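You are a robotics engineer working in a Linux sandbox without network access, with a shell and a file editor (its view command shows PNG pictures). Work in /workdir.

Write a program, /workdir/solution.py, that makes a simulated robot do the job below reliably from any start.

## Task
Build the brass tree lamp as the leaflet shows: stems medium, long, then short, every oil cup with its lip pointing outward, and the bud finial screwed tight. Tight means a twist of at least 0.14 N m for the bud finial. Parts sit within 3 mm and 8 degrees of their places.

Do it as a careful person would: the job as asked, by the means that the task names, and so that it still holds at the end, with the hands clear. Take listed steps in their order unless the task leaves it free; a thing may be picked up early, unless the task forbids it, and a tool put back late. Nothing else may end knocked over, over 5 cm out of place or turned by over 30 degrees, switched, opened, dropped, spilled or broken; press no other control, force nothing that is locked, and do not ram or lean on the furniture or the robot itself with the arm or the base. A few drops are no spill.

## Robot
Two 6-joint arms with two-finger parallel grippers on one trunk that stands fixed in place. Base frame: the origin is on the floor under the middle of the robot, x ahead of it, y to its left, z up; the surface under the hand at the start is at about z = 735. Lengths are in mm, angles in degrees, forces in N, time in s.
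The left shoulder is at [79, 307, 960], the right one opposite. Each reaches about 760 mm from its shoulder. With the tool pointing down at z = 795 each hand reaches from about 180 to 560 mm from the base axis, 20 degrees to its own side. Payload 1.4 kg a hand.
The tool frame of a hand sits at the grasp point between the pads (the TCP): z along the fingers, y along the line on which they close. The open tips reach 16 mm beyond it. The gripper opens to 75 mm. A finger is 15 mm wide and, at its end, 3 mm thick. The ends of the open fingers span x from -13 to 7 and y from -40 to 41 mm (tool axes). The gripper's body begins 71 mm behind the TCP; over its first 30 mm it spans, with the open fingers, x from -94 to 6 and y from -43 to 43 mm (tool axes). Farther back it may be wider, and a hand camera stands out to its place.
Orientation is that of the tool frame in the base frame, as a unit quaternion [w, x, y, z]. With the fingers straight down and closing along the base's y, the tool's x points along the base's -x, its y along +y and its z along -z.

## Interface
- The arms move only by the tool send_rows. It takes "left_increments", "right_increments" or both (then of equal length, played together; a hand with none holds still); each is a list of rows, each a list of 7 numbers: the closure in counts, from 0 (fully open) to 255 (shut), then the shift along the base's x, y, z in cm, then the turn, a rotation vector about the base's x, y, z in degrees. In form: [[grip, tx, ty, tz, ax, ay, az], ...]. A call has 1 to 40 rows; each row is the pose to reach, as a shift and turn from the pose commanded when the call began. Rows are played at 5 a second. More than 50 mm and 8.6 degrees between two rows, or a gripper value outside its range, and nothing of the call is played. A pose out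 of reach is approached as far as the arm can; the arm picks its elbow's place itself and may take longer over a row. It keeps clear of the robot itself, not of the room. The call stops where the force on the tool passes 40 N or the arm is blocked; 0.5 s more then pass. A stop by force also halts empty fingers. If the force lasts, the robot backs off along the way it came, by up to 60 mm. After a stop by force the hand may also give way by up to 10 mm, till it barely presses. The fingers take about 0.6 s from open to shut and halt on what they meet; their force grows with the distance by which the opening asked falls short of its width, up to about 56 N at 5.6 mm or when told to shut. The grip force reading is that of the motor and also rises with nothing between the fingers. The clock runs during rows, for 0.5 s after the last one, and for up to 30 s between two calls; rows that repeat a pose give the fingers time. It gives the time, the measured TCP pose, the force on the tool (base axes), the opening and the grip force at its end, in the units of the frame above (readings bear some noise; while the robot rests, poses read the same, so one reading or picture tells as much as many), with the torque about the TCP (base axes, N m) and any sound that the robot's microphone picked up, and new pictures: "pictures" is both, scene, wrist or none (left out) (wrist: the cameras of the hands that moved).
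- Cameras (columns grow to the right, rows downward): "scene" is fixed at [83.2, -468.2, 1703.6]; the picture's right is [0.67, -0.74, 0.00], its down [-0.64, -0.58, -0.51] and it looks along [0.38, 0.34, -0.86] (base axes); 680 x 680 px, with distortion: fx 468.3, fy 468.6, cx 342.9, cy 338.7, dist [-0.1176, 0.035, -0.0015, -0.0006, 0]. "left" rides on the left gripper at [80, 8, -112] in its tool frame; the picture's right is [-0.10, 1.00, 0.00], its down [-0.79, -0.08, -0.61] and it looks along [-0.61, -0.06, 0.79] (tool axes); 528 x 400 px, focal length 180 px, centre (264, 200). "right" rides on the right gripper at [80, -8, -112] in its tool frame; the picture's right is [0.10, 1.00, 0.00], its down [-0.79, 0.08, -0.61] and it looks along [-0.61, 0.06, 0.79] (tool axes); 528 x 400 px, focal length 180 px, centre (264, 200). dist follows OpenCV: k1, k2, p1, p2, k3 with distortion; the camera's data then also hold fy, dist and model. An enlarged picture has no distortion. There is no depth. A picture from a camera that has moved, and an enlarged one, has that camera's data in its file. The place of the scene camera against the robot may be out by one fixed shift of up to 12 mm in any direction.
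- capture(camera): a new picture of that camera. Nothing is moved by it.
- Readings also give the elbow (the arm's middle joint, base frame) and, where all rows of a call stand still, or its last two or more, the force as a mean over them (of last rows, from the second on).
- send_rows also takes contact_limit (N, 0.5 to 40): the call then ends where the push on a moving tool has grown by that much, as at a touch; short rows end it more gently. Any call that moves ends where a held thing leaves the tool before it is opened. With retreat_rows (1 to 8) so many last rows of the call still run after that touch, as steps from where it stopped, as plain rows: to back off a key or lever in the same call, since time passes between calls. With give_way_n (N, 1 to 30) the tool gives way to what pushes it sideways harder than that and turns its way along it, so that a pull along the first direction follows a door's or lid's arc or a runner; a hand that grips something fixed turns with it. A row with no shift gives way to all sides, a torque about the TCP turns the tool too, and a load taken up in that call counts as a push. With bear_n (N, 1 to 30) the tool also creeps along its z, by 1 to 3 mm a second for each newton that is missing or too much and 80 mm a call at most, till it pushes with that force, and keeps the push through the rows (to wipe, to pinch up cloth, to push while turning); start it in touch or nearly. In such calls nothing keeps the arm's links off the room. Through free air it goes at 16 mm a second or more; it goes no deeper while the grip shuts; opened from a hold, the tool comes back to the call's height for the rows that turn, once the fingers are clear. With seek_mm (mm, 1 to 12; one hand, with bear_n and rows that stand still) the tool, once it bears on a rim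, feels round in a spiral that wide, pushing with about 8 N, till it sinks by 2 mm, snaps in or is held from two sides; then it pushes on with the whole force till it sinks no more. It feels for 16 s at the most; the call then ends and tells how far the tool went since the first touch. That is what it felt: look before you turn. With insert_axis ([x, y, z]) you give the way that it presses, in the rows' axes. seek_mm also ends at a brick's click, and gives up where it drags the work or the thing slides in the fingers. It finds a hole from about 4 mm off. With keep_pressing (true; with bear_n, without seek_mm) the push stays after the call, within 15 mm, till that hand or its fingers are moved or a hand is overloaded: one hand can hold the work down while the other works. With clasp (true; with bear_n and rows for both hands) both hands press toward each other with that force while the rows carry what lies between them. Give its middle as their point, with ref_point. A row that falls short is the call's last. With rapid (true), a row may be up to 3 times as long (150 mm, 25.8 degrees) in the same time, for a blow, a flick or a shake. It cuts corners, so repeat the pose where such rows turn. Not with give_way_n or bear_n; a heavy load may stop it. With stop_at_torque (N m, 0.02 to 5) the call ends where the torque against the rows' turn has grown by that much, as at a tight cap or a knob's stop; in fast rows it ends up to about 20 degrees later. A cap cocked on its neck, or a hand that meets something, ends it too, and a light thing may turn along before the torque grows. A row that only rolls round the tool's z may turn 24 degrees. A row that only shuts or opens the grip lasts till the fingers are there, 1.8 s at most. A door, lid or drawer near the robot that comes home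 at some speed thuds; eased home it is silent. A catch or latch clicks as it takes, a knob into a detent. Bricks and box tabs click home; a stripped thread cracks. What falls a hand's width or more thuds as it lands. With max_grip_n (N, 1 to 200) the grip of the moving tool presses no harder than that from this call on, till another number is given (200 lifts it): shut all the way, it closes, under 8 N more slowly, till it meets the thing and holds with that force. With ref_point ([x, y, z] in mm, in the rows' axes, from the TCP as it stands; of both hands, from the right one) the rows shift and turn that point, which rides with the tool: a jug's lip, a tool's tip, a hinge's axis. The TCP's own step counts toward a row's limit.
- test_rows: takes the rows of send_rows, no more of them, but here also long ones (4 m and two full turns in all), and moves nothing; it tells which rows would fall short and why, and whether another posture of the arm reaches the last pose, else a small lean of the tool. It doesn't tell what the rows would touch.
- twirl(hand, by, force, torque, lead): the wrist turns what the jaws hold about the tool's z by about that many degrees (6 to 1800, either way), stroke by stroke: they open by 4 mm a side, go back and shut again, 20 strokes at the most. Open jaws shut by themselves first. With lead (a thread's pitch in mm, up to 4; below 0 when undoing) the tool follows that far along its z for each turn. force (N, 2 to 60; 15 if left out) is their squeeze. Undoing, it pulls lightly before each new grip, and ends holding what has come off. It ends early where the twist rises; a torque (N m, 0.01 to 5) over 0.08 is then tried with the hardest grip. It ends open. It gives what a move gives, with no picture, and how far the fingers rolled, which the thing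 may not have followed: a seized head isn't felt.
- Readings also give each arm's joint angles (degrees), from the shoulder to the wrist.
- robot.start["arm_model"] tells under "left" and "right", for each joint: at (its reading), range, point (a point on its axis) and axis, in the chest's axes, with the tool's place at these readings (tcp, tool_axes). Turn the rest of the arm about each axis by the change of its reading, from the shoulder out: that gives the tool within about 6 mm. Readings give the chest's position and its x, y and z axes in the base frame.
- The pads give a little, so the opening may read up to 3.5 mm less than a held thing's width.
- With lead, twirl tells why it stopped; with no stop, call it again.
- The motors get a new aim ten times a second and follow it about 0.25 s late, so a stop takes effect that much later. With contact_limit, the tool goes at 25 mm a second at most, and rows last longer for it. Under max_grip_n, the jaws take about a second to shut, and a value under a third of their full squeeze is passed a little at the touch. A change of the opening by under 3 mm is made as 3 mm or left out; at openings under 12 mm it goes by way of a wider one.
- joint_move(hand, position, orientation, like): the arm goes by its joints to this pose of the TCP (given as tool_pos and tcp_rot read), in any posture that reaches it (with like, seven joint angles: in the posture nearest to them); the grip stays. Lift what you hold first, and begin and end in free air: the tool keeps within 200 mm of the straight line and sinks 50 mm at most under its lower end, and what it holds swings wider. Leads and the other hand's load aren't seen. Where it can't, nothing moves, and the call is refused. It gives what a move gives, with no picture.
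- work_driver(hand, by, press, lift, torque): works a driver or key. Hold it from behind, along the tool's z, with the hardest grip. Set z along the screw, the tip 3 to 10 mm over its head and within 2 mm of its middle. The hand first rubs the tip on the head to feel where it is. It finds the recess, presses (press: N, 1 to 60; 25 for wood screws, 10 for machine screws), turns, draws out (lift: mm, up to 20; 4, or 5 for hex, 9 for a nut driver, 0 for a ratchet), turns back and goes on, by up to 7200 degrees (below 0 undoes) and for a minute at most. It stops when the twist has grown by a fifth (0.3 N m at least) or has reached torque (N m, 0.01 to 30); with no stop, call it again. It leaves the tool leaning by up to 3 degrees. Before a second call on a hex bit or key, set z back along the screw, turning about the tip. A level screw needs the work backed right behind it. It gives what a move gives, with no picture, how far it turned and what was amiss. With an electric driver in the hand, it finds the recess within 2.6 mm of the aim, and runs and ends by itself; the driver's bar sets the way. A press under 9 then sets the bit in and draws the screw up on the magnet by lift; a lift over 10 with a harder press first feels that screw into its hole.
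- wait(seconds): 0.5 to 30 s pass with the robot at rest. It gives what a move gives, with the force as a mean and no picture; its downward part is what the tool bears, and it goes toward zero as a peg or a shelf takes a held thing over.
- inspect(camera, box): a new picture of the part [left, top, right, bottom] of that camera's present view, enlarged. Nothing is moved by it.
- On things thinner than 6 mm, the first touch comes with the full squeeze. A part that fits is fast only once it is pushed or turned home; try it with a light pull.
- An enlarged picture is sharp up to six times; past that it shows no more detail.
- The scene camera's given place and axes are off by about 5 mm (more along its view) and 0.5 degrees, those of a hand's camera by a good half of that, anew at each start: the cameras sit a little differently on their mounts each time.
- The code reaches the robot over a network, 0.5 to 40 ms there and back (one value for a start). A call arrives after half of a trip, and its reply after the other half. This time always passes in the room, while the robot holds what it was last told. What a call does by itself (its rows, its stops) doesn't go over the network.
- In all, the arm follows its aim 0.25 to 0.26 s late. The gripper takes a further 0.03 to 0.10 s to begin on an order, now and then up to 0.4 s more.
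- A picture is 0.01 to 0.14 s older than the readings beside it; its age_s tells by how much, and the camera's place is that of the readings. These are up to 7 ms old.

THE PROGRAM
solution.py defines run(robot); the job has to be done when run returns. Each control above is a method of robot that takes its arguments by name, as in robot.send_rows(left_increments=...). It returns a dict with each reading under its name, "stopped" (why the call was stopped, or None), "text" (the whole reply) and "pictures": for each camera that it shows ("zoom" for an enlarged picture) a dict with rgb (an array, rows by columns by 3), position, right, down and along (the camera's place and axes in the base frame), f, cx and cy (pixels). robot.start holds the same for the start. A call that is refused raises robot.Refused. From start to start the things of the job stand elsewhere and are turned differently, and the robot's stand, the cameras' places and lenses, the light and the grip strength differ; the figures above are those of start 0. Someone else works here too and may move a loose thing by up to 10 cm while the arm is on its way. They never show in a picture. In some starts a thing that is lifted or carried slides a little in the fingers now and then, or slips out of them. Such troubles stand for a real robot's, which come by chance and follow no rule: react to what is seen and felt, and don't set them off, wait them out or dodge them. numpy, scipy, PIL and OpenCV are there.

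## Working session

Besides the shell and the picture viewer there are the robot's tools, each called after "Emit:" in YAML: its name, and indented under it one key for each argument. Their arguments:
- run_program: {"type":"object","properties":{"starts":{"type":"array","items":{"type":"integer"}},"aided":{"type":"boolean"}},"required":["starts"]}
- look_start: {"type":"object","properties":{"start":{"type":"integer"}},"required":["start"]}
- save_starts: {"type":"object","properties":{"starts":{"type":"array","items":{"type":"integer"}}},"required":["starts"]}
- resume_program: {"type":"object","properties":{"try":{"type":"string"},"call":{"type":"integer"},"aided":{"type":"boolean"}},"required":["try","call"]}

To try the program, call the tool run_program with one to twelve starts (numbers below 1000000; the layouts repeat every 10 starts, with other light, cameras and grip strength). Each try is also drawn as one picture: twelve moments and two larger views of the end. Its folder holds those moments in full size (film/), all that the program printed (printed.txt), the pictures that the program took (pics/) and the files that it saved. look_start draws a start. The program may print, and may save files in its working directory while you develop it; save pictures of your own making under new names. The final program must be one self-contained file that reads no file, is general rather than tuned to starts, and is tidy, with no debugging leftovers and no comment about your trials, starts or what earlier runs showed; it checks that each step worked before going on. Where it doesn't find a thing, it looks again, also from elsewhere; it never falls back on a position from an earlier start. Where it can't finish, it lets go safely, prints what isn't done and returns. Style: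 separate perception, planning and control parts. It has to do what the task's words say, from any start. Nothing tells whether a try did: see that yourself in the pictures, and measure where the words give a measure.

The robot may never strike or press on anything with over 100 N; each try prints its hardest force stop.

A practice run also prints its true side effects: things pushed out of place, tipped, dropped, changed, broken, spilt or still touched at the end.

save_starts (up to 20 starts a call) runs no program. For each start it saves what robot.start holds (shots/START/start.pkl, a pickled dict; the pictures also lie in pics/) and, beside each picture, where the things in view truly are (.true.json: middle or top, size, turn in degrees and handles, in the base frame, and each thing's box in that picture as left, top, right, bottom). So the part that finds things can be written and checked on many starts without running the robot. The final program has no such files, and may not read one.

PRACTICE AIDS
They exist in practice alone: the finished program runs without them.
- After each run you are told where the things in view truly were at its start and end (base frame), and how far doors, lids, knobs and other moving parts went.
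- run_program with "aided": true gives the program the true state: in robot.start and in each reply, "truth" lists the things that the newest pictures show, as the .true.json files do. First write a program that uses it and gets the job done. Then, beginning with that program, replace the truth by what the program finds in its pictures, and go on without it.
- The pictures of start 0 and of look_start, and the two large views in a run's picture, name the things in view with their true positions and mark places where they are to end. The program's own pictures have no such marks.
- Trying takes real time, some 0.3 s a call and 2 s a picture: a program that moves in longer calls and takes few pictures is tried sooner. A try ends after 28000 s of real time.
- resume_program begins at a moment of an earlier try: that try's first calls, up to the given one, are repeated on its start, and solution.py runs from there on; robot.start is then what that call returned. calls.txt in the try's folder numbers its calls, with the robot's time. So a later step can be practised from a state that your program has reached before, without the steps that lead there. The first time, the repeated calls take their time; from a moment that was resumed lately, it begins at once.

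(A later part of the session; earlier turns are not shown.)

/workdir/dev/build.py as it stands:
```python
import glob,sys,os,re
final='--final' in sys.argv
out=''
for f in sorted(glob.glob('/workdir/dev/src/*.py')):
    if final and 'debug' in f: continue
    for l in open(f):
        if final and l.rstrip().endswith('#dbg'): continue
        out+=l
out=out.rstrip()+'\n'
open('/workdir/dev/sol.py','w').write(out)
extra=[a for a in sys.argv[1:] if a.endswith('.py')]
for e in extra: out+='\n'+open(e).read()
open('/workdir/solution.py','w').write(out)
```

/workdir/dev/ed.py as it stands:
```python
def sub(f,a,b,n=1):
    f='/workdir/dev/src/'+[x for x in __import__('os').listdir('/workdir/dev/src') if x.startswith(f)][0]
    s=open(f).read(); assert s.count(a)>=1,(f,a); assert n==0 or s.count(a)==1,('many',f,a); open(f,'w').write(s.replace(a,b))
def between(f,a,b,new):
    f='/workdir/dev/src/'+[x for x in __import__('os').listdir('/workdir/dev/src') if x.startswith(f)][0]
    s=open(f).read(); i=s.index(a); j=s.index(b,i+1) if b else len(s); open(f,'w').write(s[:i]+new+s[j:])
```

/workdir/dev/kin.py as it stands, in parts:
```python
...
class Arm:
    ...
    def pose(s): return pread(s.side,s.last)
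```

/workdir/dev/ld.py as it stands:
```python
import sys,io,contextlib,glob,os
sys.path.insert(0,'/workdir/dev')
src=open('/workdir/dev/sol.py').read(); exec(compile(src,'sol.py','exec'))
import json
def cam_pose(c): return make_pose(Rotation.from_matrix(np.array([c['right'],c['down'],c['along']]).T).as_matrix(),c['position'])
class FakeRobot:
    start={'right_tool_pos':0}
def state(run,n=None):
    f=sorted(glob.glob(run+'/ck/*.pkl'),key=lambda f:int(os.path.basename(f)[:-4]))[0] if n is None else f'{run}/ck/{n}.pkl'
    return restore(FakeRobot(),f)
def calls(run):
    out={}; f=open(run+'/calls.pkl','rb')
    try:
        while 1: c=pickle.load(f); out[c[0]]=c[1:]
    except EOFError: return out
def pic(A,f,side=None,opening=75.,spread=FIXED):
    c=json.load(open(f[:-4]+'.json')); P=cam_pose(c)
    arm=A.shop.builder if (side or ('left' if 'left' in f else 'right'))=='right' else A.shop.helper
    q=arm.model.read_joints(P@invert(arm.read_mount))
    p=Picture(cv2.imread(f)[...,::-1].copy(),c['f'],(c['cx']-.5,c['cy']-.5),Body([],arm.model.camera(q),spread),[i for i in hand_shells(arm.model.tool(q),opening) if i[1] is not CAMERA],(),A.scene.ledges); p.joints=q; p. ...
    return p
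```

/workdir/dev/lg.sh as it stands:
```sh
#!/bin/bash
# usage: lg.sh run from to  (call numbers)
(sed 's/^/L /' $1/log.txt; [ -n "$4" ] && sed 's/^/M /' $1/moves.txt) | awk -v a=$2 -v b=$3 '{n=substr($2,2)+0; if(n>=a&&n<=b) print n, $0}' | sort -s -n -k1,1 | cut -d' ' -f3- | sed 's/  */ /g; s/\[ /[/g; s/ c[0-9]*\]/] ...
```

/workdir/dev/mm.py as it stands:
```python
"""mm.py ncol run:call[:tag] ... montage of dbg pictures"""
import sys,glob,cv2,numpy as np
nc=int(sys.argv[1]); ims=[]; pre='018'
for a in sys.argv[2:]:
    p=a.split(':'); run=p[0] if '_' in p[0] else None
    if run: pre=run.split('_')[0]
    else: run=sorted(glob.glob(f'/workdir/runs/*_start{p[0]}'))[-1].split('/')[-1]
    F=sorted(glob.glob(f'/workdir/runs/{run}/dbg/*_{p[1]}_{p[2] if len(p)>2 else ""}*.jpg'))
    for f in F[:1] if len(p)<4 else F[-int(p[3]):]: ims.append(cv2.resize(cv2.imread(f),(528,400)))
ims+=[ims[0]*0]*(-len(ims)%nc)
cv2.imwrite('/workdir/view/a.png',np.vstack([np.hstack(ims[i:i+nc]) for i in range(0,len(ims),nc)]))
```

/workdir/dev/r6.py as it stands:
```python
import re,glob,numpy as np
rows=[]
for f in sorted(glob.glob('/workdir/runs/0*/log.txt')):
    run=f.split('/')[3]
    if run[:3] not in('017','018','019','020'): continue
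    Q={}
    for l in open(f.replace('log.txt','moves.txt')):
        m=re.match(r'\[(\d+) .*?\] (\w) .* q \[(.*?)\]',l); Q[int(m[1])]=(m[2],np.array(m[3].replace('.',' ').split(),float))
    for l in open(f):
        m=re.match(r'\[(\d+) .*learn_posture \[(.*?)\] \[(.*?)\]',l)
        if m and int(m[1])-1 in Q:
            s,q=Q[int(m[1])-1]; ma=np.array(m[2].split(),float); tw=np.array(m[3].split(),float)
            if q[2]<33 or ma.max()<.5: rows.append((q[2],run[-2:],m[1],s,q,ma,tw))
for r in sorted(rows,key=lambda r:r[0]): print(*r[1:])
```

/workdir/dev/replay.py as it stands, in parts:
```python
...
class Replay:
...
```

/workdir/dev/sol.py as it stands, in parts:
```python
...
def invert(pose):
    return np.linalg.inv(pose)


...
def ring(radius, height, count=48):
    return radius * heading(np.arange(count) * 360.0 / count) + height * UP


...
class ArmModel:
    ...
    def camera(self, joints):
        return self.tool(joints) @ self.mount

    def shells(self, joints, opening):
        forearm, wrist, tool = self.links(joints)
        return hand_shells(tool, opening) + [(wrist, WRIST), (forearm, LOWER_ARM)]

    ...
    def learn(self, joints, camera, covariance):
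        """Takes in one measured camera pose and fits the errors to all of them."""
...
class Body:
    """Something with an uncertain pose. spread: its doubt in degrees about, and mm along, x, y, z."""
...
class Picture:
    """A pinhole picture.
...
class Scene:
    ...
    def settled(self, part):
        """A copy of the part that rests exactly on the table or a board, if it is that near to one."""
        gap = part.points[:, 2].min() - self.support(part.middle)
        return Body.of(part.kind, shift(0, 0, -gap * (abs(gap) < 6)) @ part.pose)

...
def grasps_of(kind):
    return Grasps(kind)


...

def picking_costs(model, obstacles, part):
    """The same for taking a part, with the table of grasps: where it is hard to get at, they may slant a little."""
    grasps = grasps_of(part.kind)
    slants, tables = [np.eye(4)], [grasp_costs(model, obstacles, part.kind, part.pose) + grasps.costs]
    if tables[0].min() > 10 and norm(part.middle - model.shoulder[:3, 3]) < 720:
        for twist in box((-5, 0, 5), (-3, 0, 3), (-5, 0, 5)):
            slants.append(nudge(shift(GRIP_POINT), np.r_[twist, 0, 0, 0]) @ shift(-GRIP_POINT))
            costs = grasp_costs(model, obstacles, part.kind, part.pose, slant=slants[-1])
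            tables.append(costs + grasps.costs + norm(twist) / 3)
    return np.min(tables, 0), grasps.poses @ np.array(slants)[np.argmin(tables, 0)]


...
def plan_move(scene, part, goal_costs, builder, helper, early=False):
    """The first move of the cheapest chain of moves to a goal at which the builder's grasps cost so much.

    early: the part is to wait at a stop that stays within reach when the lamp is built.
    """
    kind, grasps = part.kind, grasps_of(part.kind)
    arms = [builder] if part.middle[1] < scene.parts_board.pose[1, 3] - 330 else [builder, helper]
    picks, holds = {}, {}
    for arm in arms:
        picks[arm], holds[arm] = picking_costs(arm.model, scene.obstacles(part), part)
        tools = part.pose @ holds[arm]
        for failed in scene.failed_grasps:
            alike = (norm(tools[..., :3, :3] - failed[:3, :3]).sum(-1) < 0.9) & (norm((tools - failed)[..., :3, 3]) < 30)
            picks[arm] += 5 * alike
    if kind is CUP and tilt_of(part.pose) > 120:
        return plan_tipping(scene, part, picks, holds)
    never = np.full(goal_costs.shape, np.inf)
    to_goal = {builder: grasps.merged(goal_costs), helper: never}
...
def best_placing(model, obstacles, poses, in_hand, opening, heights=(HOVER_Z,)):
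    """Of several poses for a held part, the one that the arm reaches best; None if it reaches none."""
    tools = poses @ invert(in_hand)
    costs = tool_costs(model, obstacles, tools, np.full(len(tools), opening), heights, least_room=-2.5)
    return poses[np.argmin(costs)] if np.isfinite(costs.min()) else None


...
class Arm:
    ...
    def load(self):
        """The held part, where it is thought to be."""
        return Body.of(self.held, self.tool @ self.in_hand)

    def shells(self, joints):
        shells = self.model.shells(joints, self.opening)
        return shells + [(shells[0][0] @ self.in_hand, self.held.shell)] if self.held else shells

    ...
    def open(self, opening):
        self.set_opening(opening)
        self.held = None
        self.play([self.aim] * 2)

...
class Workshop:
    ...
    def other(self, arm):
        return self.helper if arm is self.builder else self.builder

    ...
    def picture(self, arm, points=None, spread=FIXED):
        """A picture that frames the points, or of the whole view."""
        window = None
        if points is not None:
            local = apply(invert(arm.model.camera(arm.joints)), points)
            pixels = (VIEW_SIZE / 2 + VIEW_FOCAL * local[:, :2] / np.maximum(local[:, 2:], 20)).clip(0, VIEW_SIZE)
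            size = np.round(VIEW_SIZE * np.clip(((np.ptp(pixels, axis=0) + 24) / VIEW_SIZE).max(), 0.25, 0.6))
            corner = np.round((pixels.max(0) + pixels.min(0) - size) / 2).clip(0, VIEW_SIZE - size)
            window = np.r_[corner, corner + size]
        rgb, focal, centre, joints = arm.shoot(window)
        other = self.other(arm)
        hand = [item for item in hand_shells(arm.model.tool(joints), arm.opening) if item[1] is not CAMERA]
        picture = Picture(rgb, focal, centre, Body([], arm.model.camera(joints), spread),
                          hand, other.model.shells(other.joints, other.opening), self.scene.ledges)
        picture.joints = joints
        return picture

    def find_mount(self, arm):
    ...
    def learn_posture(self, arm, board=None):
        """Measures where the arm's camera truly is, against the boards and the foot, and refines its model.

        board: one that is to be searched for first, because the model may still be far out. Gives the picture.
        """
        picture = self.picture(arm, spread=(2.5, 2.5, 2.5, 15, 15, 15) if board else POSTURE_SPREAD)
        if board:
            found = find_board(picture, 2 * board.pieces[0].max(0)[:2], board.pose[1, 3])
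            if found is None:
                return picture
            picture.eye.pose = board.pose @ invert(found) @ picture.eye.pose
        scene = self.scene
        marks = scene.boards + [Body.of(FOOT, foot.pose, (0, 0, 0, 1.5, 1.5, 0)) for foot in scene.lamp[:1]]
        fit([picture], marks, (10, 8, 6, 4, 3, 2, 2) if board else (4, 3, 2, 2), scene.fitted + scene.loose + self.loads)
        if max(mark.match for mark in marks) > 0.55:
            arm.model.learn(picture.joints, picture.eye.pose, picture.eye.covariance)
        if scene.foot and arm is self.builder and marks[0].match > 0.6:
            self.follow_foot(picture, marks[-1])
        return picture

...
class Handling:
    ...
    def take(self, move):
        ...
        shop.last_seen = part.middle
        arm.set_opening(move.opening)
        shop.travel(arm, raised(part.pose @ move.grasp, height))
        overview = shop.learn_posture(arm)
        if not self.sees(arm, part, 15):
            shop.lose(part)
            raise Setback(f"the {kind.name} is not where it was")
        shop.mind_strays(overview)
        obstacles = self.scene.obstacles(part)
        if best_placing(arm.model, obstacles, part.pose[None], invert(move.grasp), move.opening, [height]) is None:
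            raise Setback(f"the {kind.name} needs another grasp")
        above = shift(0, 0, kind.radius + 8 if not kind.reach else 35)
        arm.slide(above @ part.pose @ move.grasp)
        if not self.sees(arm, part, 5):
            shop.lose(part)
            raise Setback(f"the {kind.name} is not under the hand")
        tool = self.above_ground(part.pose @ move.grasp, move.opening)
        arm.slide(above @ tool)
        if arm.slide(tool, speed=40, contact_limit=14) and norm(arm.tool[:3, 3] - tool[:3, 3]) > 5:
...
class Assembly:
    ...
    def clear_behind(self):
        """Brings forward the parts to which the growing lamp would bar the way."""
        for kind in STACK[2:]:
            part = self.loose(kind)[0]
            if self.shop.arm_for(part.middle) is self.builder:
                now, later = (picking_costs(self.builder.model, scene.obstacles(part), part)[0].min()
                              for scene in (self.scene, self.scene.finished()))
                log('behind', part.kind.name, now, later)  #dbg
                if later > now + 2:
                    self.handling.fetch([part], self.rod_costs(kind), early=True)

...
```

```bash
cd /workdir; python3 dev/r6.py | cut -c1-170 | awk 'NR>70' | awk '{print}' | tail -8; grep -n "FOREARM_BEND\|JOINT_LOW\|JOINT_HIGH" dev/src/b_models.py | head -5; grep -n "learn_posture" dev/src/*.py | cut -c1-150
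```

```text
47 809 r [-49.  35.  88.  63.  26.  99.] [0. 0. 0.] [0. 0. 0. 0. 0. 0.]
36 1596 l [  7.   6. 105.  64.  16.  18.] [0.37 0.08 0.11] [ 0.78  0.76  0.24 -0.91  2.89 -4.09]
36 2098 l [  7.   7. 105.  65.  17.  19.] [0.03 0.01 0.07] [ 0.23  0.02  0.31  0.66  0.86 -1.  ]
38 1146 l [ 14.   4. 112.  65.   4.  41.] [0.15 0.   0.08] [ 0.35  0.21  0.1  -0.32  0.9  -1.  ]
34 132 r [-45.  14. 125.  11.  36.  46.] [0. 0. 0.] [0. 0. 0. 0. 0. 0.]
56 717 r [-39.  15. 126.  15.  43.  52.] [0. 0. 0.] [0. 0. 0. 0. 0. 0.]
36 164 r [-40.  14. 129.  11.  41.  51.] [0. 0. 0.] [0. 0. 0. 0. 0. 0.]
31 689 r [-40.  -1. 147.  -9.  16.  18.] [0. 0. 0.] [0. 0. 0. 0. 0. 0.]
95:UPPER_ARM, FOREARM, WRIST_LINK, FOREARM_BEND = 264.0, 252.24, 74.0, 13.76
97:JOINT_LOW = np.array([-140.0, -88.0, 22.0, -88.0, -88.0, -118.0])
98:JOINT_HIGH = np.array([140.0, 118.0, 172.0, 88.0, 88.0, 118.0])
128:    forearm = elbow @ turn("y", q[2] - FOREARM_BEND) @ shift(0, 0, FOREARM)
129:    wrist = forearm @ turn("y", q[3] + FOREARM_BEND) @ shift(0, 0, WRIST_LINK)
dev/src/f_job.py:138:    def learn_posture(self, arm, board=None):
dev/src/f_job.py:208:                self.learn_posture(arm, board)
dev/src/f_job.py:262:        self.learn_posture(arm)
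dev/src/g_build.py:39:        overview = shop.learn_posture(arm)
dev/src/g_build.py:76:        shop.mind_strays(shop.learn_posture(arm))
dev/src/y_debug.py:42:        if who in('learn_posture','find_mount','find_foot','measure_board'): log('  fit',who,np.array([b.match for b in bodies])
```

```bash
cd /workdir; cat dev/src/y_debug.py; cat dev/r2.py; cat dev/tip.py | head -60
```

```text
import pickle, time, os, sys, traceback
np.set_printoptions(precision=2, suppress=True, linewidth=170)
NAMES={'medium lamp stem':MEDIUM,'long lamp stem':LONG,'short lamp stem':SHORT,'four-armed crown':LOWER_CROWN,'three-armed crown':UPPER_CROWN,'brass oil cup':CUP,'bud finial':FINIAL,'lamp foot':FOOT}
class D:
    calls=0; t=0; n=0; shots=[]; truth={}; on=False
def log(*a):
    if D.on: print('[%d %.0fs c%.0f]'%(D.calls,D.t,time.process_time()),*a,file=open('log.txt','a'),flush=True)
class Spy:
    def __init__(s,robot): s.r=robot; s.start=robot.start; s.Refused=robot.Refused; D.on=True; s.note(robot.start)
    def note(s,r):
        D.t=r.get('time',D.t)
        if r.get('truth'): D.truth=r['truth']
    def __getattr__(s,name):
        def call(**kw):
            r=getattr(s.r,name)(**kw); D.calls+=1; s.note(r)
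            if r.get('stopped'): log('STOPPED',r['stopped'])
            if name not in('capture','inspect'): pickle.dump((D.calls,name,kw,{k:v for k,v in r.items() if k not in('pictures',)}),open('calls.pkl','ab'))
            extra=[l for l in r['text'].split('\n') if not l.startswith(('time:','left_','right_','chest','stopped')) and 'joints allow' not in l]
            if extra and name=='send_rows' and any(extra): log('TEXT',' / '.join(extra)[:300])
            return r
        return call
def overlay(p,bodies,clutter=()):
    im=p.rgb.copy()
    for b in bodies:
        pts,uv,n=p.outline(b,p.mask([*clutter,*[o for o in bodies if o is not b and o.colour=='brass']]))
        if not len(pts): continue
        off,w=p.edge_offsets(b.colour,uv,n,3)
        for (u,v),o,ww in zip(uv,off,w): cv2.circle(im,(int(round(u)),int(round(v))),1 if p.focal>250 else 0,(255,0,255) if abs(o)<1.5 and ww>.3 else (255,0,0),-1)
    return im
def show(tag,p,bodies,clutter=()):
    if not D.on: return
    im=overlay(p,bodies,clutter); cv2.putText(im,'%d %s'%(D.calls,tag),(4,16),0,.5,(255,255,0),1)
    os.makedirs('dbg',exist_ok=True); D.n+=1; cv2.imwrite('dbg/%03d_%d_%s.jpg'%(D.n,D.calls,tag.split()[0]),im[...,::-1],[1,85])
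_fit=fit
def fit(pictures,bodies,reaches,clutter=()):
    e0=[p.eye.pose for p in pictures]; _fit(pictures,bodies,reaches,clutter)
    if not D.on: return
    who=sys._getframe(1).f_code.co_name
    if who=='track': who=sys._getframe(3).f_code.co_name
    if who not in('explain_blob','<genexpr>') and reaches[-1]<=3:
        for p,e in zip(pictures,e0): show(who+' '+' '.join('%.2f'%b.match for b in bodies),p,bodies,clutter)
        if who in('learn_posture','find_mount','find_foot','measure_board'): log('  fit',who,np.array([b.match for b in bodies]),*[twist_between(e,p.eye.pose) for p,e in zip(pictures,e0) if max(p.eye.spread)>0])
def describe(m,part):
    u=invert(m.grasp)[:3,2]; T=part.pose@m.grasp
    return '%s(%.0f,%.0f t%.0f) %s c%.0f a=%.0f%s wp=%.0f az=%.0f -> %s'%(part.kind.name,*part.middle[:2],tilt_of(part.pose),m.arm.side[0],m.cost,np.degrees(np.arctan2(-u[0],-u[2])),' END' if abs(u[1])>.9 else '',angle_between(T[:3,2],-UP),bearing(T[:3,1])-90,'goal' if m.stop is None else '(%.0f,%.0f t%.0f)'%(*m.stop[:2,3],tilt_of(m.stop)))
def show_now(shop,arm,tag):
    log(tag,'F',arm.reading('contact_force'),'M',arm.reading('moment'),'lag',arm.lag)
    show(tag,shop.picture(arm,ring(60,0,8)+arm.tool[:3,3]),shop.scene.lamp+shop.loads)

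_play=Arm.play
def play(self,rows,**o):
    c=self.commanded; r=_play(self,rows,**o); want=self.model.read_pose(np.asarray(rows)[-1])
    if D.on: print('[%d %.0fs]'%(D.calls,D.t),self.side[0],len(rows),'lag',twist_between(want,self.read_pose),'F',self.reading('contact_force'),'M',self.reading('moment'),'w %.1f'%self.opening,'q',self.joints.round(),o or '',r or '',file=open('moves.txt','a'))
    return r
Arm.play=play
KINDS={k.name:k for k in KIT+[FOOT]}
class Pk(pickle.Pickler):
    def persistent_id(s,o):
        if isinstance(o,Kind): return 'K'+o.name
        if isinstance(o,Spy): return 'R'
        if isinstance(o,type) and o.__name__ in globals() and globals()[o.__name__] is o and o.__module__==Body.__module__: return 'C'+o.__name__
    def reducer_override(s,o):
        if type(o).__module__==Body.__module__ and hasattr(o,'__dict__') and not isinstance(o,type) and not callable(o):
            return (object.__new__,(type(o),),{k:v for k,v in o.__dict__.items() if k!='reply'})
        return NotImplemented
def checkpoint(A,tag):
    log('==== CKPT',tag); os.makedirs('ck',exist_ok=True)
    try:
        with open('ck/%d.pkl'%D.calls,'wb') as f: Pk(f).dump(A)
    except Exception as e: log('ckpt failed',repr(e))
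def restore(robot,path):
    class U(pickle.Unpickler):
        def persistent_load(s,i): return KINDS[i[1:]] if i[0]=='K' else robot if i=='R' else globals()[i[1:]]
    A=U(open(path,'rb')).load(); D.calls=int(os.path.basename(path)[:-4])
    r=robot.start if 'right_tool_pos' in robot.start else robot.wait(seconds=.5)
    for arm in (A.shop.builder,A.shop.helper): arm.reply=r
    return A
RESUME=None
def resumed(robot,A):
    return restore(robot,RESUME) if RESUME else A
from tip import *
R=Replay('/workdir/runs/020_start56'); R.seek(142); A=load_ck('020_start56',142,R); sc=A.scene; m=A.builder.model
exec(os.environ.get('X',''),sys.modules['ld'].__dict__)
f=[b for b in sc.loose if b.kind is FINIAL][0]; sc.loose=[f]
for kind in (FINIAL,MEDIUM):
  f=Body.of(kind,f.pose); sc.loose=[f]; print(kind.name)
  for x,y in((695,-206),(695,-60),(660,-450),(695,-450),(640,-560)):
    row=[]
    for az in range(0,360 if kind is FINIAL else 180,30):
        f.pose=resting_at(kind,turn('z',float(az))@turn('y',90.),np.array([x,y,735.]))
        row.append(ld.picking_costs(m,sc.obstacles(f),f)[0].min())
    f.pose=shift(x,y,735.)
    print(x,y,np.round(row),'upright %.0f'%ld.picking_costs(m,sc.obstacles(f),f)[0].min())
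"""tip.py: collects the pictures of tipped cups -> /tmp/tip.pkl"""
from ev5 import *
def load_ck(run,ck,R):
    class U(pickle.Unpickler):
        def persistent_load(s,i): return KINDS[i[1:]] if i[0]=='K' else R if i=='R' else globals()[i[1:]]
    return U(open(f'/workdir/runs/{run}/ck/{ck}.pkl','rb')).load()
def dataset(run):
    R=Replay('/workdir/runs/'+run); cks=sorted(int(os.path.basename(f)[:-4]) for f in glob.glob(f'/workdir/runs/{run}/ck/*.pkl'))[1:]
    A0=load_ck(run,cks[0],R); W=true_frame(A0,R)
    cups={}
    for n in sorted(R.C):
        for t in R.C[n][3]['truth']:
            if t['name']=='brass oil cup' and 30<t['tilt']<120 and t['centre'][2]<756: cups.setdefault((*np.round(t['centre']),t['yaw'],t['tilt']),[t,[]])[1].append(n)
    first=[int(l[1:].split()[0]) for l in open(f'/workdir/runs/{run}/log.txt') if 'measure_board' in l][-1]
    out=[]
    for key,(t,ns) in cups.items():
        if len(ns)<6: continue
        spot=apply(invert(W),np.array([t['centre']],float))[0]; pics=[]; now=None
        for n in range(max(first+1,ns[0]),ns[-1]+1):
            if R.names[n-1]!='inspect': continue
            ck=min([c for c in cks if c>=n],default=cks[-1])
            if ck!=now: A=load_ck(run,ck,R); now=ck
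            shop=A.shop; R.seek(n-1)
            for arm in shop.arms: arm.reply=R.start; arm.held=None
            pos=json.load(open(R.P[n][:-4]+'.json'))['position']; arm=min(shop.arms,key=lambda a:norm((a.read_pose@a.read_mount)[:3,3]-pos))
            p=shop.picture(arm,ring(50,0,4))
            if p.shows(ring(20,0,6)+spot).all() and p.pixels_per_mm(spot)>.6: p.n=n; pics.append(p)
        out.append(dict(run=run,t=t,spot=spot,yaw=t['yaw']-bearing(W[:3,0]),pics=pics,scene=A0.scene))
    return out
def save(obj,path):
    with open(path,'wb') as f: Pk(f).dump(obj)
def read(path):
    class U(pickle.Unpickler):
        def persistent_load(s,i): return KINDS[i[1:]] if i[0]=='K' else None if i=='R' else globals()[i[1:]]
    return U(open(path,'rb')).load()
if __name__=='__main__':
    D_=[]
    for run in sorted(os.listdir('/workdir/runs')):
        if run[:3] in('017','018','019','020') and run[-1] in '0234579':
            for d in dataset(run):
                D_.append(d); print(len(D_)-1,run,d['t']['centre'],d['t']['yaw'],d['t']['tilt'],[(p.n,round(p.pixels_per_mm(d['spot']),1)) for p in d['pics']][:14],len(d['pics']),flush=True)
    save(D_,'/tmp/tip.pkl')
```

```bash
cd /workdir; for a in "018_start36 1590 1600" "018_start36 2092 2101" "018_start38 1140 1150" "018_start38 1096 1104"; do echo == $a; dev/lg.sh runs/$a m | cut -c1-230; done; python3 dev/mm.py 3 018_start36:1596 018_start36:2098 018_start38:1146 018_start38:1100 018_start36:929 020_start56:662
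```

```text
== 018_start36 1590 1600
[1592 2197s] l 18 lag [0.41 -0.15 -0.18 0.34 -0.71 2.05] F [3.2 -1.3 -0.4] M [-0.04 0.01 0.] w 56.4 q [-20. 58. 30. 83. 3. -62.] 
[1595 2200s] l 10 lag [0.31 0.76 0.47 -1.91 -0.57 -2.06] F [-1.1 -0.1 -1.6] M [0.02 0.04 0.] w 56.4 q [7. 6. 105. 64. 16. 18.] 
[1598 2202s] l 6 lag [0.14 -0.31 -0.89 1.6 0.14 2.16] F [-1.2 0.6 -1.5] M [0. -0.01 -0.09] w 56.4 q [-27. 7. 104. 64. -20. -24.] 
== 018_start36 2092 2101
[2094 2920s] l 18 lag [0.75 0.55 -0.09 -0.46 1.08 -0.68] F [2.5 -1.5 -0.5] M [-0.01 0.02 -0.07] w 56.4 q [-20. 60. 26. 85. 3. -62.] 
[2097 2922s] l 10 lag [-0.78 0.62 0.07 -0.88 -0.3 -2.04] F [-1. -1.1 -1.7] M [0.03 0.02 0.05] w 56.4 q [7. 7. 105. 65. 17. 19.] 
[2100 2924s] l 6 lag [-0.13 -0.47 -0.59 2.1 -0.65 1.79] F [-0.5 1.7 -0.8] M [-0.02 0. -0.07] w 56.4 q [-27. 7. 104. 64. -20. -24.] 
== 018_start38 1140 1150
[1142 1502s] r 6 lag [-0.31 -0.08 -0.13 -1.66 -1.12 0.53] F [-2.1 2.6 -1.] M [-0.03 -0.03 -0.03] w 55.2 q [-46. 14. 96. 61. -19. -19.] 
[1145 1504s] l 10 lag [-0.24 -0.32 0.49 0.88 -1.45 -0.95] F [-0.4 0.1 -2.5] M [0.01 0.04 0.] w 56.9 q [14. 4. 112. 65. 4. 41.] 
[1148 1508s] l 17 lag [0.15 -1.04 -0.43 2.34 1.8 1.18] F [-0.3 0.1 2.] M [-0.03 0.02 0.01] w 56.9 q [-7. 6. 106. 62. -18. -19.] 
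[1150 1508s] SETBACK no oil cup is to be found 
[1150 1508s] ==== CKPT setting a cup on the three-armed crown
== 018_start38 1096 1104
[1096 1448s] l 14 lag [-0.19 0.15 0.11 -1.38 1.86 0.72] F [-5.4 1.4 -0.3] M [0. 0.05 0.02] w 56.9 q [-14. 40. 65. 67. -3. 64.] 
[1099 1450s] l 8 lag [0.14 1.01 -0.32 -4.58 2.37 0.17] F [4.6 -1.7 0.9] M [-0.01 0.09 0.01] w 56.9 q [-21. 56. 30. 84. -12. 5.] 
[1102 1455s] r 19 lag [-0.08 0.04 0.09 1. 2.96 0.38] F [-1.8 -1.6 -1.2] M [0.03 -0.05 -0.01] w 55.2 q [42. 16. 95. 64. 16. 21.] 
```

View /workdir/view/a.png

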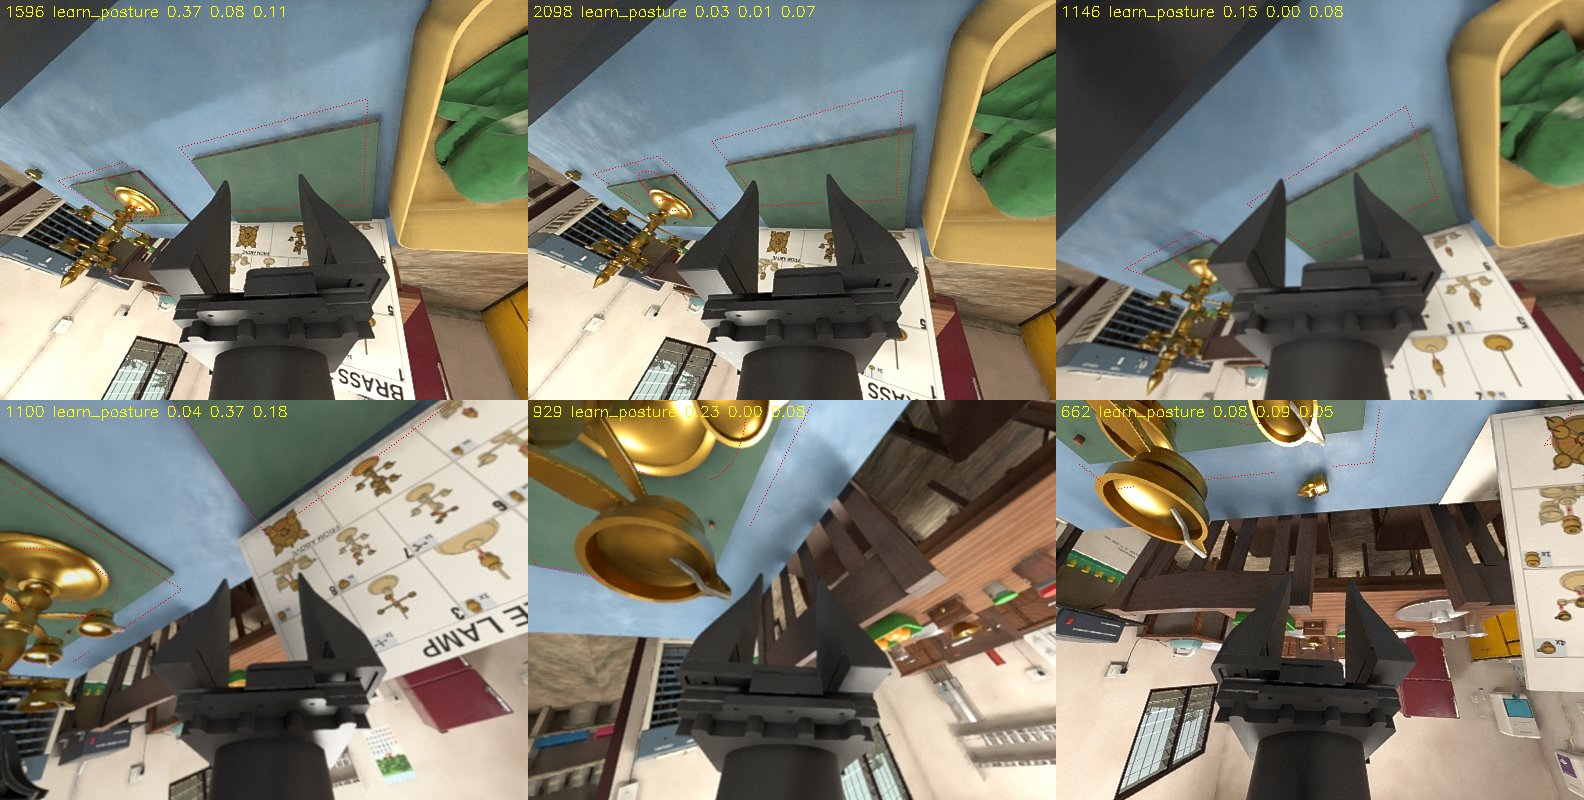

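```bash
cd /workdir/dev; sed -n 1,60p ev5.py | head -70; ls ../runs/018_start36/pics | head -5; cat ../runs/018_start36/pics/$(ls ../runs/018_start36/pics | grep json | sed -n 20p)
```

```text
"""ev5.py kind runs: errors of sees() against truth (X=code to patch)"""
from ev import *
import ld
def true_frame(F,R):
    T=getattr(R,'board',None)
    if T is None:
        T=R.board=next((t for c in R.C.values() for t in c[3]['truth'] if t['name']=='lamp work board'))
    return shift(*T['centre'][:2],747)@turn('z',T['yaw']+90)@invert(F.scene.work_board.pose)
if __name__=='__main__':
  flt=sys.argv[1]; exec(os.environ.get('X',''),sys.modules['ld'].__dict__); E=[]
  old=ld.measured; got=[]
  ld.measured=lambda *a,**k:(got.append(old(*a,**k)),got[-1])[1]
  for run in sys.argv[2:]:
    for R,n,F,a,k in cases('018_start'+run if len(run)<4 else run,'sees'):
        arm,part,radius=a
        if flt not in part.kind.name or part.middle[2]>790: continue
        W=true_frame(F,R); F.sees(*a,**k); b=got[-1]; P=W@b.pose
        mine=apply(P,np.array([CENTRE.get(b.kind,b.kind.middle)]))[0]; t=truth_of(R,b.kind,mine)
        if t is None: continue
        S=turn('z',-bearing((W@b.pose-W@arm.model.camera(arm.joints))[:3,3]))[:3,:3]; e=S@(mine-t['centre'])
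        ye=wrap(bearing(P[:3,0])-t['yaw']) if t['tilt']<10 and b.kind is CUP else 0
        up=t['tilt']<10 or b.kind is not CUP
        if norm(e)<12 and up: E.append(np.r_[e,ye,b.match*100,b.middle[2]<752,arm.side=='left'])
        if os.environ.get('ALL') or b.match<.62 or (up and abs(ye)>3): print(run[-2:],n,arm.side[0],radius,'%.2f'%b.match,e.round(1),'yaw %.0f'%ye,'tilt %.0f/%d'%(tilt_of(b.pose),t['tilt']))
  E=np.array(E)
  for nm,s in(('table r',(E[:,5]==1)&(E[:,6]==0)),('board r',(E[:,5]==0)&(E[:,6]==0)),('table l',(E[:,5]==1)&(E[:,6]==1)),('board l',(E[:,5]==0)&(E[:,6]==1))):
    if s.any(): print(nm,s.sum(),'mean',E[s,:5].mean(0),'sd',E[s,:5].std(0))
000_left.json
000_left.png
000_right.json
000_right.png
000_scene.json
{"position": [238.0, 88.2, 995.3], "right": [-0.0692, 0.8804, 0.469], "down": [0.5447, -0.3605, 0.7572], "along": [0.8358, 0.3079, -0.4546], "f": 179.8, "cx": 264.0, "cy": 200.0, "age_s": 0.038}
```

```bash
cd /workdir/dev; grep -n "class Replay" -A 40 ev.py | cut -c1-200; cat > r7.py <<'E'
from tip import *
import json
for run,ns in (('018_start36',(1596,2098,929,139,1593)),('018_start38',(1146,1100,1179)),('020_start56',(662,)),('018_start33',(666,678,830,693))):
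    R=Replay('/workdir/runs/'+run)
    for n in ns:
        a=cv2.imread(R.P[n]); ja=json.load(open(R.P[n][:-4]+'.json'))
        out=[run[-2:],n,'age',ja['age_s'],'t',R.C[max(k for k in R.C if k<n)][3]['time']]
        if n+1 in R.P:
            b=cv2.imread(R.P[n+1]); jb=json.load(open(R.P[n+1][:-4]+'.json'))
            s=ja['f']/jb['f']; bs=cv2.resize(b,None,fx=s,fy=s,interpolation=cv2.INTER_AREA)
            g=lambda i:cv2.cvtColor(i,cv2.COLOR_BGR2GRAY)
            h=bs.shape[0]//2
            res=cv2.matchTemplate(g(a),g(bs)[:h],cv2.TM_CCOEFF_NORMED); _,mx,_,loc=cv2.minMaxLoc(res)
            exp=(ja['cx']-jb['cx']*s,ja['cy']-jb['cy']*s)
            out+=['zoom age',jb['age_s'],'shift px',np.round(np.array(loc)-exp,1),'%.2f'%mx,'dpos',np.round(np.array(jb['position'])-ja['position'],1)]
        print(*out)
E
python3 r7.py
```

```text
36 1596 age 0.025 t 2200.1 zoom age 0.042 shift px [-0.  3.] 0.98 dpos [0.1 0.  0.1]
36 2098 age 0.024 t 2922.2 zoom age 0.018 shift px [1.  2.9] 0.98 dpos [0.1 0.  0.1]
36 929 age 0.039 t 1283.1 zoom age 0.033 shift px [-0. -0.] 0.99 dpos [ 0.3 -0.2  0.3]
36 139 age 0.03 t 199.7 zoom age 0.033 shift px [-3. -0.] 0.96 dpos [ 0.1 -0.2 -0.5]
36 1593 age 0.035 t 2197.4 zoom age 0.039 shift px [ 1.1 -0. ] 1.00 dpos [-0.1  0.1 -0.5]
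38 1146 age 0.045 t 1504.3 zoom age 0.028 shift px [2.2 2.9] 1.00 dpos [0.  0.  0.1]
38 1100 age 0.041 t 1450.1 zoom age 0.044 shift px [0.1 1. ] 0.99 dpos [ 0.8 -0.5  0.1]
38 1179 age 0.039 t 1571.8 zoom age 0.032 shift px [1.1 1. ] 0.99 dpos [ 0.4 -0.4 -1.6]
56 662 age 0.117 t 856.0 zoom age 0.116 shift px [-0.  2.] 0.96 dpos [-0.3  0.  -1.4]
33 666 age 0.134 t 825.5 zoom age 0.117 shift px [-0. -0.] 0.95 dpos [ 0.1 -0.4  0.2]
33 678 age 0.132 t 850.0 zoom age 0.112 shift px [-1. -0.] 0.92 dpos [ 0.1  0.6 -0.3]
33 830 age 0.109 t 1034.5 zoom age 0.126 shift px [-0.1 -0.1] 0.94 dpos [ 0.1  0.1 -0.5]
33 693 age 0.11 t 871.5 zoom age 0.12 shift px [-0.8  0.9] 0.99 dpos [0.1 0.  0.4]
```

```bash
cd /workdir/dev; cat > e56.py <<'E'
from ed import *
sub('b_','JOINT_LOW = np.array([-140.0, -88.0, 22.0,','JOINT_LOW = np.array([-140.0, -88.0, 31.0,')
sub('d_','''def picking_costs(model, obstacles, part):
    """The same for taking a part, with the table of grasps: where it is hard to get at, they may slant a little."""
    grasps = grasps_of(part.kind)
''','''def picking_costs(model, scene, part):
    """The same for taking a part, with the table of grasps: where it is hard to get at, they may slant a little."""
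    grasps, obstacles, part = grasps_of(part.kind), scene.obstacles(part), scene.settled(part)
''')
sub('d_','picking_costs(arm.model, scene.obstacles(part), part)','picking_costs(arm.model, scene, part)')
sub('g_','picking_costs(self.builder.model, scene.obstacles(part), part)[0].min()','picking_costs(self.builder.model, scene, part)[0].min()')
sub('g_','if later > now + 2:','if later >= now + 2:')
sub('g_','''        obstacles = self.scene.obstacles(part)
        if best_placing(arm.model, obstacles, part.pose[None], invert(move.grasp), move.opening, [height]) is None:
''','''        obstacles, pose = self.scene.obstacles(part), self.scene.settled(part).pose
        if best_placing(arm.model, obstacles, pose[None], invert(move.grasp), move.opening, [height]) is None:
''')
sub('f_','''        if max(mark.match for mark in marks) > 0.55:
            arm.model.learn(''','''        match = max(mark.match for mark in marks)
        picture.doubtful = 0 < match < 0.5
        if match > 0.55:
            arm.model.learn(''')
sub('f_','''        self.learn_posture(arm)
        return [self.picture(arm, ring(radius, 0, 12) + point)]
''','''        return [] if self.learn_posture(arm).doubtful else [self.picture(arm, ring(radius, 0, 12) + point)]
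''')
E
python3 e56.py; sed -n 1,140p src/c_vision.py
```

```text
# ======================================================================================
# Perception: fitting outlines of known shapes to pictures
# ======================================================================================

FIXED = (0.0,) * 6
GIRTH_DOUBT = 0.3


class Body:
    """Something with an uncertain pose. spread: its doubt in degrees about, and mm along, x, y, z."""

    def __init__(self, pieces, pose, spread=FIXED, colour="brass", kind=None):
        self.pieces, self.pose, self.spread = pieces, pose, spread
        self.colour, self.kind = colour, kind
        self.covariance = None
        self.match = 0.0

    @classmethod
    def of(cls, kind, pose, spread=FIXED):
        return cls(kind.pieces, pose, spread, kind=kind)

    @property
    def middle(self):
        return self.pose[:3, :3] @ self.kind.middle + self.pose[:3, 3]

    @property
    def points(self):
        return apply(self.pose, self.kind.points)


def colour_map(rgb, colour):
    """How much each pixel looks like brass, a green board, a cup's light rim, a white wick or the dark gripper."""
    r, g, b = np.moveaxis(cv2.GaussianBlur(rgb, (0, 0), 0.7).astype(np.float32), 2, 0)
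    if colour == "green":
        return np.clip((g - (r + b) / 2) / (g + 8) / 0.2, -0.5, 1.5)
    if colour == "white":
        return np.clip((b / (np.maximum(r, g) + 8) - 0.35) / 0.4, 0, 1)
    if colour == "dark":
        return np.clip(2.6 - np.log(np.maximum(g, b) + 10) / 2, 0, 1) * 2
    yellow = np.clip(((np.minimum(1.15 * r, g) - b) / (g + 8) - 0.14) / 0.4, 0, 1)
    glare = np.clip((np.minimum(r, g + 10) - 205) / 40, 0, 1)
    brass = np.minimum(yellow + glare, 1)
    lit = brass / 2 + np.log(r + g + 30) * 1.2
    return {"brass": brass, "rim": lit, "mouth": -lit}[colour]


class Picture:
    """A pinhole picture.

    eye: the Body that holds its camera's pose. Things may be hidden by the camera's own hand, which
    rides with it, by the other arm, both given as (pose, Shell) pairs, and by ledges, the solids of the room.
    """

    def __init__(self, rgb, focal, centre, eye, own_hand=(), other_arm=(), ledges=()):
        self.rgb, self.focal, self.centre = rgb, focal, np.asarray(centre, float)
        self.eye, self.other_arm, self.ledges = eye, other_arm, ledges
        self.own_hand = [(invert(pose) @ eye.pose, shell) for pose, shell in own_hand]
        self.size = np.array(rgb.shape[1::-1])
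        self._maps = {}

    @property
    def screens(self):
        """The robot's shells, each with the camera's pose in its frame."""
        return self.own_hand + [(invert(pose) @ self.eye.pose, shell) for pose, shell in self.other_arm]

    def loosened(self, doubt):
        """The same picture with a camera of its own, which a fit may shift by about that much."""
        picture = copy.copy(self)
        picture.eye = Body([], self.eye.pose, (0, 0, 0) + (doubt,) * 3)
        return picture

    def map(self, colour):
        if colour not in self._maps:
            self._maps[colour] = colour_map(self.rgb, colour)
        return self._maps[colour]

    def local(self, points):
        return (points - self.eye.pose[:3, 3]) @ self.eye.pose[:3, :3]

    def project(self, points):
        local = self.local(points)
        return self.centre + self.focal * local[..., :2] / np.maximum(local[..., 2:], 1.0), local[..., 2]

    def on_plane(self, pixels, z):
        """Where the rays through the pixels meet the level plane at z."""
        pixels = np.asarray(pixels, float)
        rays = np.concatenate([(pixels - self.centre) / self.focal, np.ones_like(pixels[..., :1])], -1)
        rays, origin = rays @ self.eye.pose[:3, :3].T, self.eye.pose[:3, 3]
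        return origin + rays * (z - origin[2]) / np.minimum(rays[..., 2:], -1e-3)

    def pixels_per_mm(self, point):
        return self.focal / max(self.local(point)[2], 20.0)

    def shows(self, points):
        pixels, depth = self.project(points)
        seen = (depth > 15) & ((pixels > 3) & (pixels < self.size - 4)).all(-1)
        local = self.local(points)
        for camera, shell in self.screens:
            for solid in shell.solids:
                seen[seen] = ~solid.hides(camera[:3, 3], apply(camera, local[seen]), margin=0.8)
        for solid in self.ledges:
            seen[seen] = ~solid.hides(self.eye.pose[:3, 3], points[seen])
        return seen

    def clear_view(self, body, clutter):
        """The share of the part that is in view and apart from the clutter."""
        points = body.points[::4]
        return np.mean(self.shows(points) & (self.sample(self.mask(clutter), self.project(points)[0])[:, 0] == 0))

    def screened(self):
        """The mask of the pixels at the rim and of those that the robot itself may cover."""
        mask = self.mask([Body([solid.corners for solid in shell.solids], self.eye.pose @ invert(camera))
                          for camera, shell in self.screens])
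        return cv2.rectangle(mask, (0, 0), tuple(int(side) - 1 for side in self.size), 1, 1)

    @staticmethod
    def sample(image, pixels):
        grid = pixels.astype(np.float32).reshape(len(pixels), -1, 2)
        return cv2.remap(image, grid, None, cv2.INTER_LINEAR, borderMode=cv2.BORDER_REPLICATE)

    def in_front(self, points):
        """The corners of that part of a convex piece which lies in front of the camera."""
        ahead = self.local(points)[:, 2] - 12
        if ahead.min() > 0:
            return points
        some = np.arange(0, len(points), len(points) // 24 + 1)
        i, j = (some[index] for index in np.nonzero((ahead[some, None] > 0) & (ahead[some] <= 0)))
        return np.vstack([points[ahead > 0], points[i] + (points[j] - points[i]) * (ahead[i] / (ahead[i] - ahead[j]))[:, None]])

    def hulls(self, body):
        """For each convex piece: the points, pixels and depths of its outline's corners."""
        for piece in body.pieces:
            points = self.in_front(apply(body.pose, piece))
            pixels, depth = self.project(points)
            if len(points) > 2 and (pixels.max(0) > 0).all() and (pixels.min(0) < self.size).all():
                order = cv2.convexHull(pixels.astype(np.float32), returnPoints=False)[:, 0]
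                yield points[order], pixels[order], depth[order]

    def mask(self, bodies):
        mask = np.zeros(self.rgb.shape[:2], np.uint8)
```

```bash
cd /workdir/dev; cat > e57.py <<'E'
from ed import *
sub('c_','''    rides with it, by the other arm, both given as (pose, Shell) pairs, and by ledges, the solids of the room.
    """
''','''    rides with it, by the other arm, both given as (pose, Shell) pairs, and by ledges, the solids of the room.
    joints: the arm's posture. doubtful: the boards were not seen where that posture has them.
    """
''')
sub('c_','''own_hand=(), other_arm=(), ledges=()):''','''own_hand=(), other_arm=(), ledges=(), joints=None):''')
sub('c_','''        self.size = np.array(rgb.shape[1::-1])
''','''        self.size = np.array(rgb.shape[1::-1])
        self.joints, self.doubtful = joints, False
''')
sub('f_','''        picture = Picture(rgb, focal, centre, Body([], arm.model.camera(joints), spread),
                          hand, other.model.shells(other.joints, other.opening), self.scene.ledges)
        picture.joints = joints
        return picture
''','''        return Picture(rgb, focal, centre, Body([], arm.model.camera(joints), spread),
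                       hand, other.model.shells(other.joints, other.opening), self.scene.ledges, joints)
''')
E
python3 e57.py; cd ..; python3 dev/build.py; cd dev; sed -i 's/picking_costs(m,sc.obstacles(f),f)/picking_costs(m,sc,f)/g; s/for x,y in((695,-206)/for x,y in((669,-210),(680,-210),(695,-206)/' r2.py; python3 r2.py
```

```text
bud finial
669 -210 [ 8. 20.  9. 23. 12.  7. 10. 18.  9. 36. 12.  3.] upright 2
680 -210 [ 9. 21. 11. 28. 14.  9. 11. 19. 11. inf 14.  4.] upright 6
695 -206 [11. 23. 24. 33. inf inf 16. 30. inf inf 15.  6.] upright 9
695 -60 [ 6.  9. 17. 21. inf 32. 13. inf inf 21. inf 14.] upright 7
660 -450 [2. 5. 7. 7. 7. 3. 2. 6. 7. 7. 7. 3.] upright 1
695 -450 [ 3.  9. 24.  9. 18. 13.  8. 13. 27.  9. 10.  8.] upright 3
640 -560 [3. 7. 8. 6. 9. 2. 4. 9. 8. 6. 7. 2.] upright 1
medium stem
669 -210 [ 6. 12. 10. 14.  8.  2.] upright 2
680 -210 [ 9. 14. 10. 17.  9.  9.] upright 5
695 -206 [ 9. 15. 33. inf 24. 15.] upright 7
695 -60 [ 5. 20. inf 12. inf 12.] upright 4
660 -450 [1. 4. 5. 5. 4. 1.] upright 1
695 -450 [ 3.  8. 16.  7. 14.  8.] upright 3
640 -560 [1. 5. 6. 5. 5. 1.] upright 1
```

```bash
cd /workdir; (timeout 560 python3 dev/mock.py 6 1 0.1 0.05 0.05 > /tmp/m6.txt 2>&1 &); timeout 560 python3 dev/mock.py 3 2 0.1 0.05 0.05 > /tmp/m3.txt 2>&1; sleep 20; tail -15 /tmp/m3.txt | cut -c1-200; echo; tail -15 /tmp/m6.txt | cut -c1-200
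```

```text
   MOCK on rod bud finial off [-0.32 -1.02 -0.98] tilt 0.2 yaw -82
   MOCK grip bud finial [-2.63 -1.41 -1.59]
   MOCK on rod bud finial off [-0.31 -1.21 -0.98] tilt 0.2 yaw 104
   MOCK grip bud finial [-2.64 -1.69 -1.58]
   MOCK on rod bud finial off [-0.31 -1.49 -0.98] tilt 0.2 yaw -70
   MOCK grip bud finial [-2.01 -2.2  -1.86]
   MOCK on rod bud finial off [-1.03 -1.31 -0.98] tilt 0.2 yaw 116
   MOCK grip bud finial [-2.18 -2.21 -1.78]
   MOCK on rod bud finial off [-0.83 -1.51 -0.98] tilt 0.2 yaw -58
   MOCK grip bud finial [-1.9  -2.11 -1.91]
   MOCK on rod bud finial off [-1.15 -1.11 -0.98] tilt 0.2 yaw 128
   MOCK grip bud finial [-2.5  -1.17 -1.52]
   MOCK on rod bud finial off [-0.66  0.12 -0.3 ] tilt 0.0 yaw 110
The lamp is built and the finial is tight.
mock time 1007.9000000000713 cpu 114.459871438

   MOCK on rod bud finial off [ 0.95 -1.07 -0.87] tilt 0.1 yaw 11
   MOCK grip bud finial [-1.6  -0.76  0.98]
   MOCK on rod bud finial off [ 1.18 -1.43 -0.87] tilt 0.1 yaw -139
   MOCK grip bud finial [-2.11 -0.8   0.79]
   MOCK on rod bud finial off [ 1.6  -1.73 -0.87] tilt 0.1 yaw 71
   MOCK grip bud finial [-2.02 -0.43  0.72]
   MOCK on rod bud finial off [ 1.41 -1.26 -0.87] tilt 0.1 yaw -79
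   MOCK grip bud finial [-2.16 -0.7   0.82]
   MOCK on rod bud finial off [ 1.67 -1.68 -0.87] tilt 0.1 yaw 131
   MOCK grip bud finial [-2.45 -0.68  1.02]
   MOCK on rod bud finial off [ 2.14 -1.97 -0.87] tilt 0.1 yaw -19
   MOCK grip bud finial [-2.75 -0.99  1.42]
   MOCK on rod bud finial off [-0.27  0.4  -0.3 ] tilt 0.0 yaw -37
The lamp is built and the finial is tight.
mock time 946.10000000006 cpu 109.464416249
```

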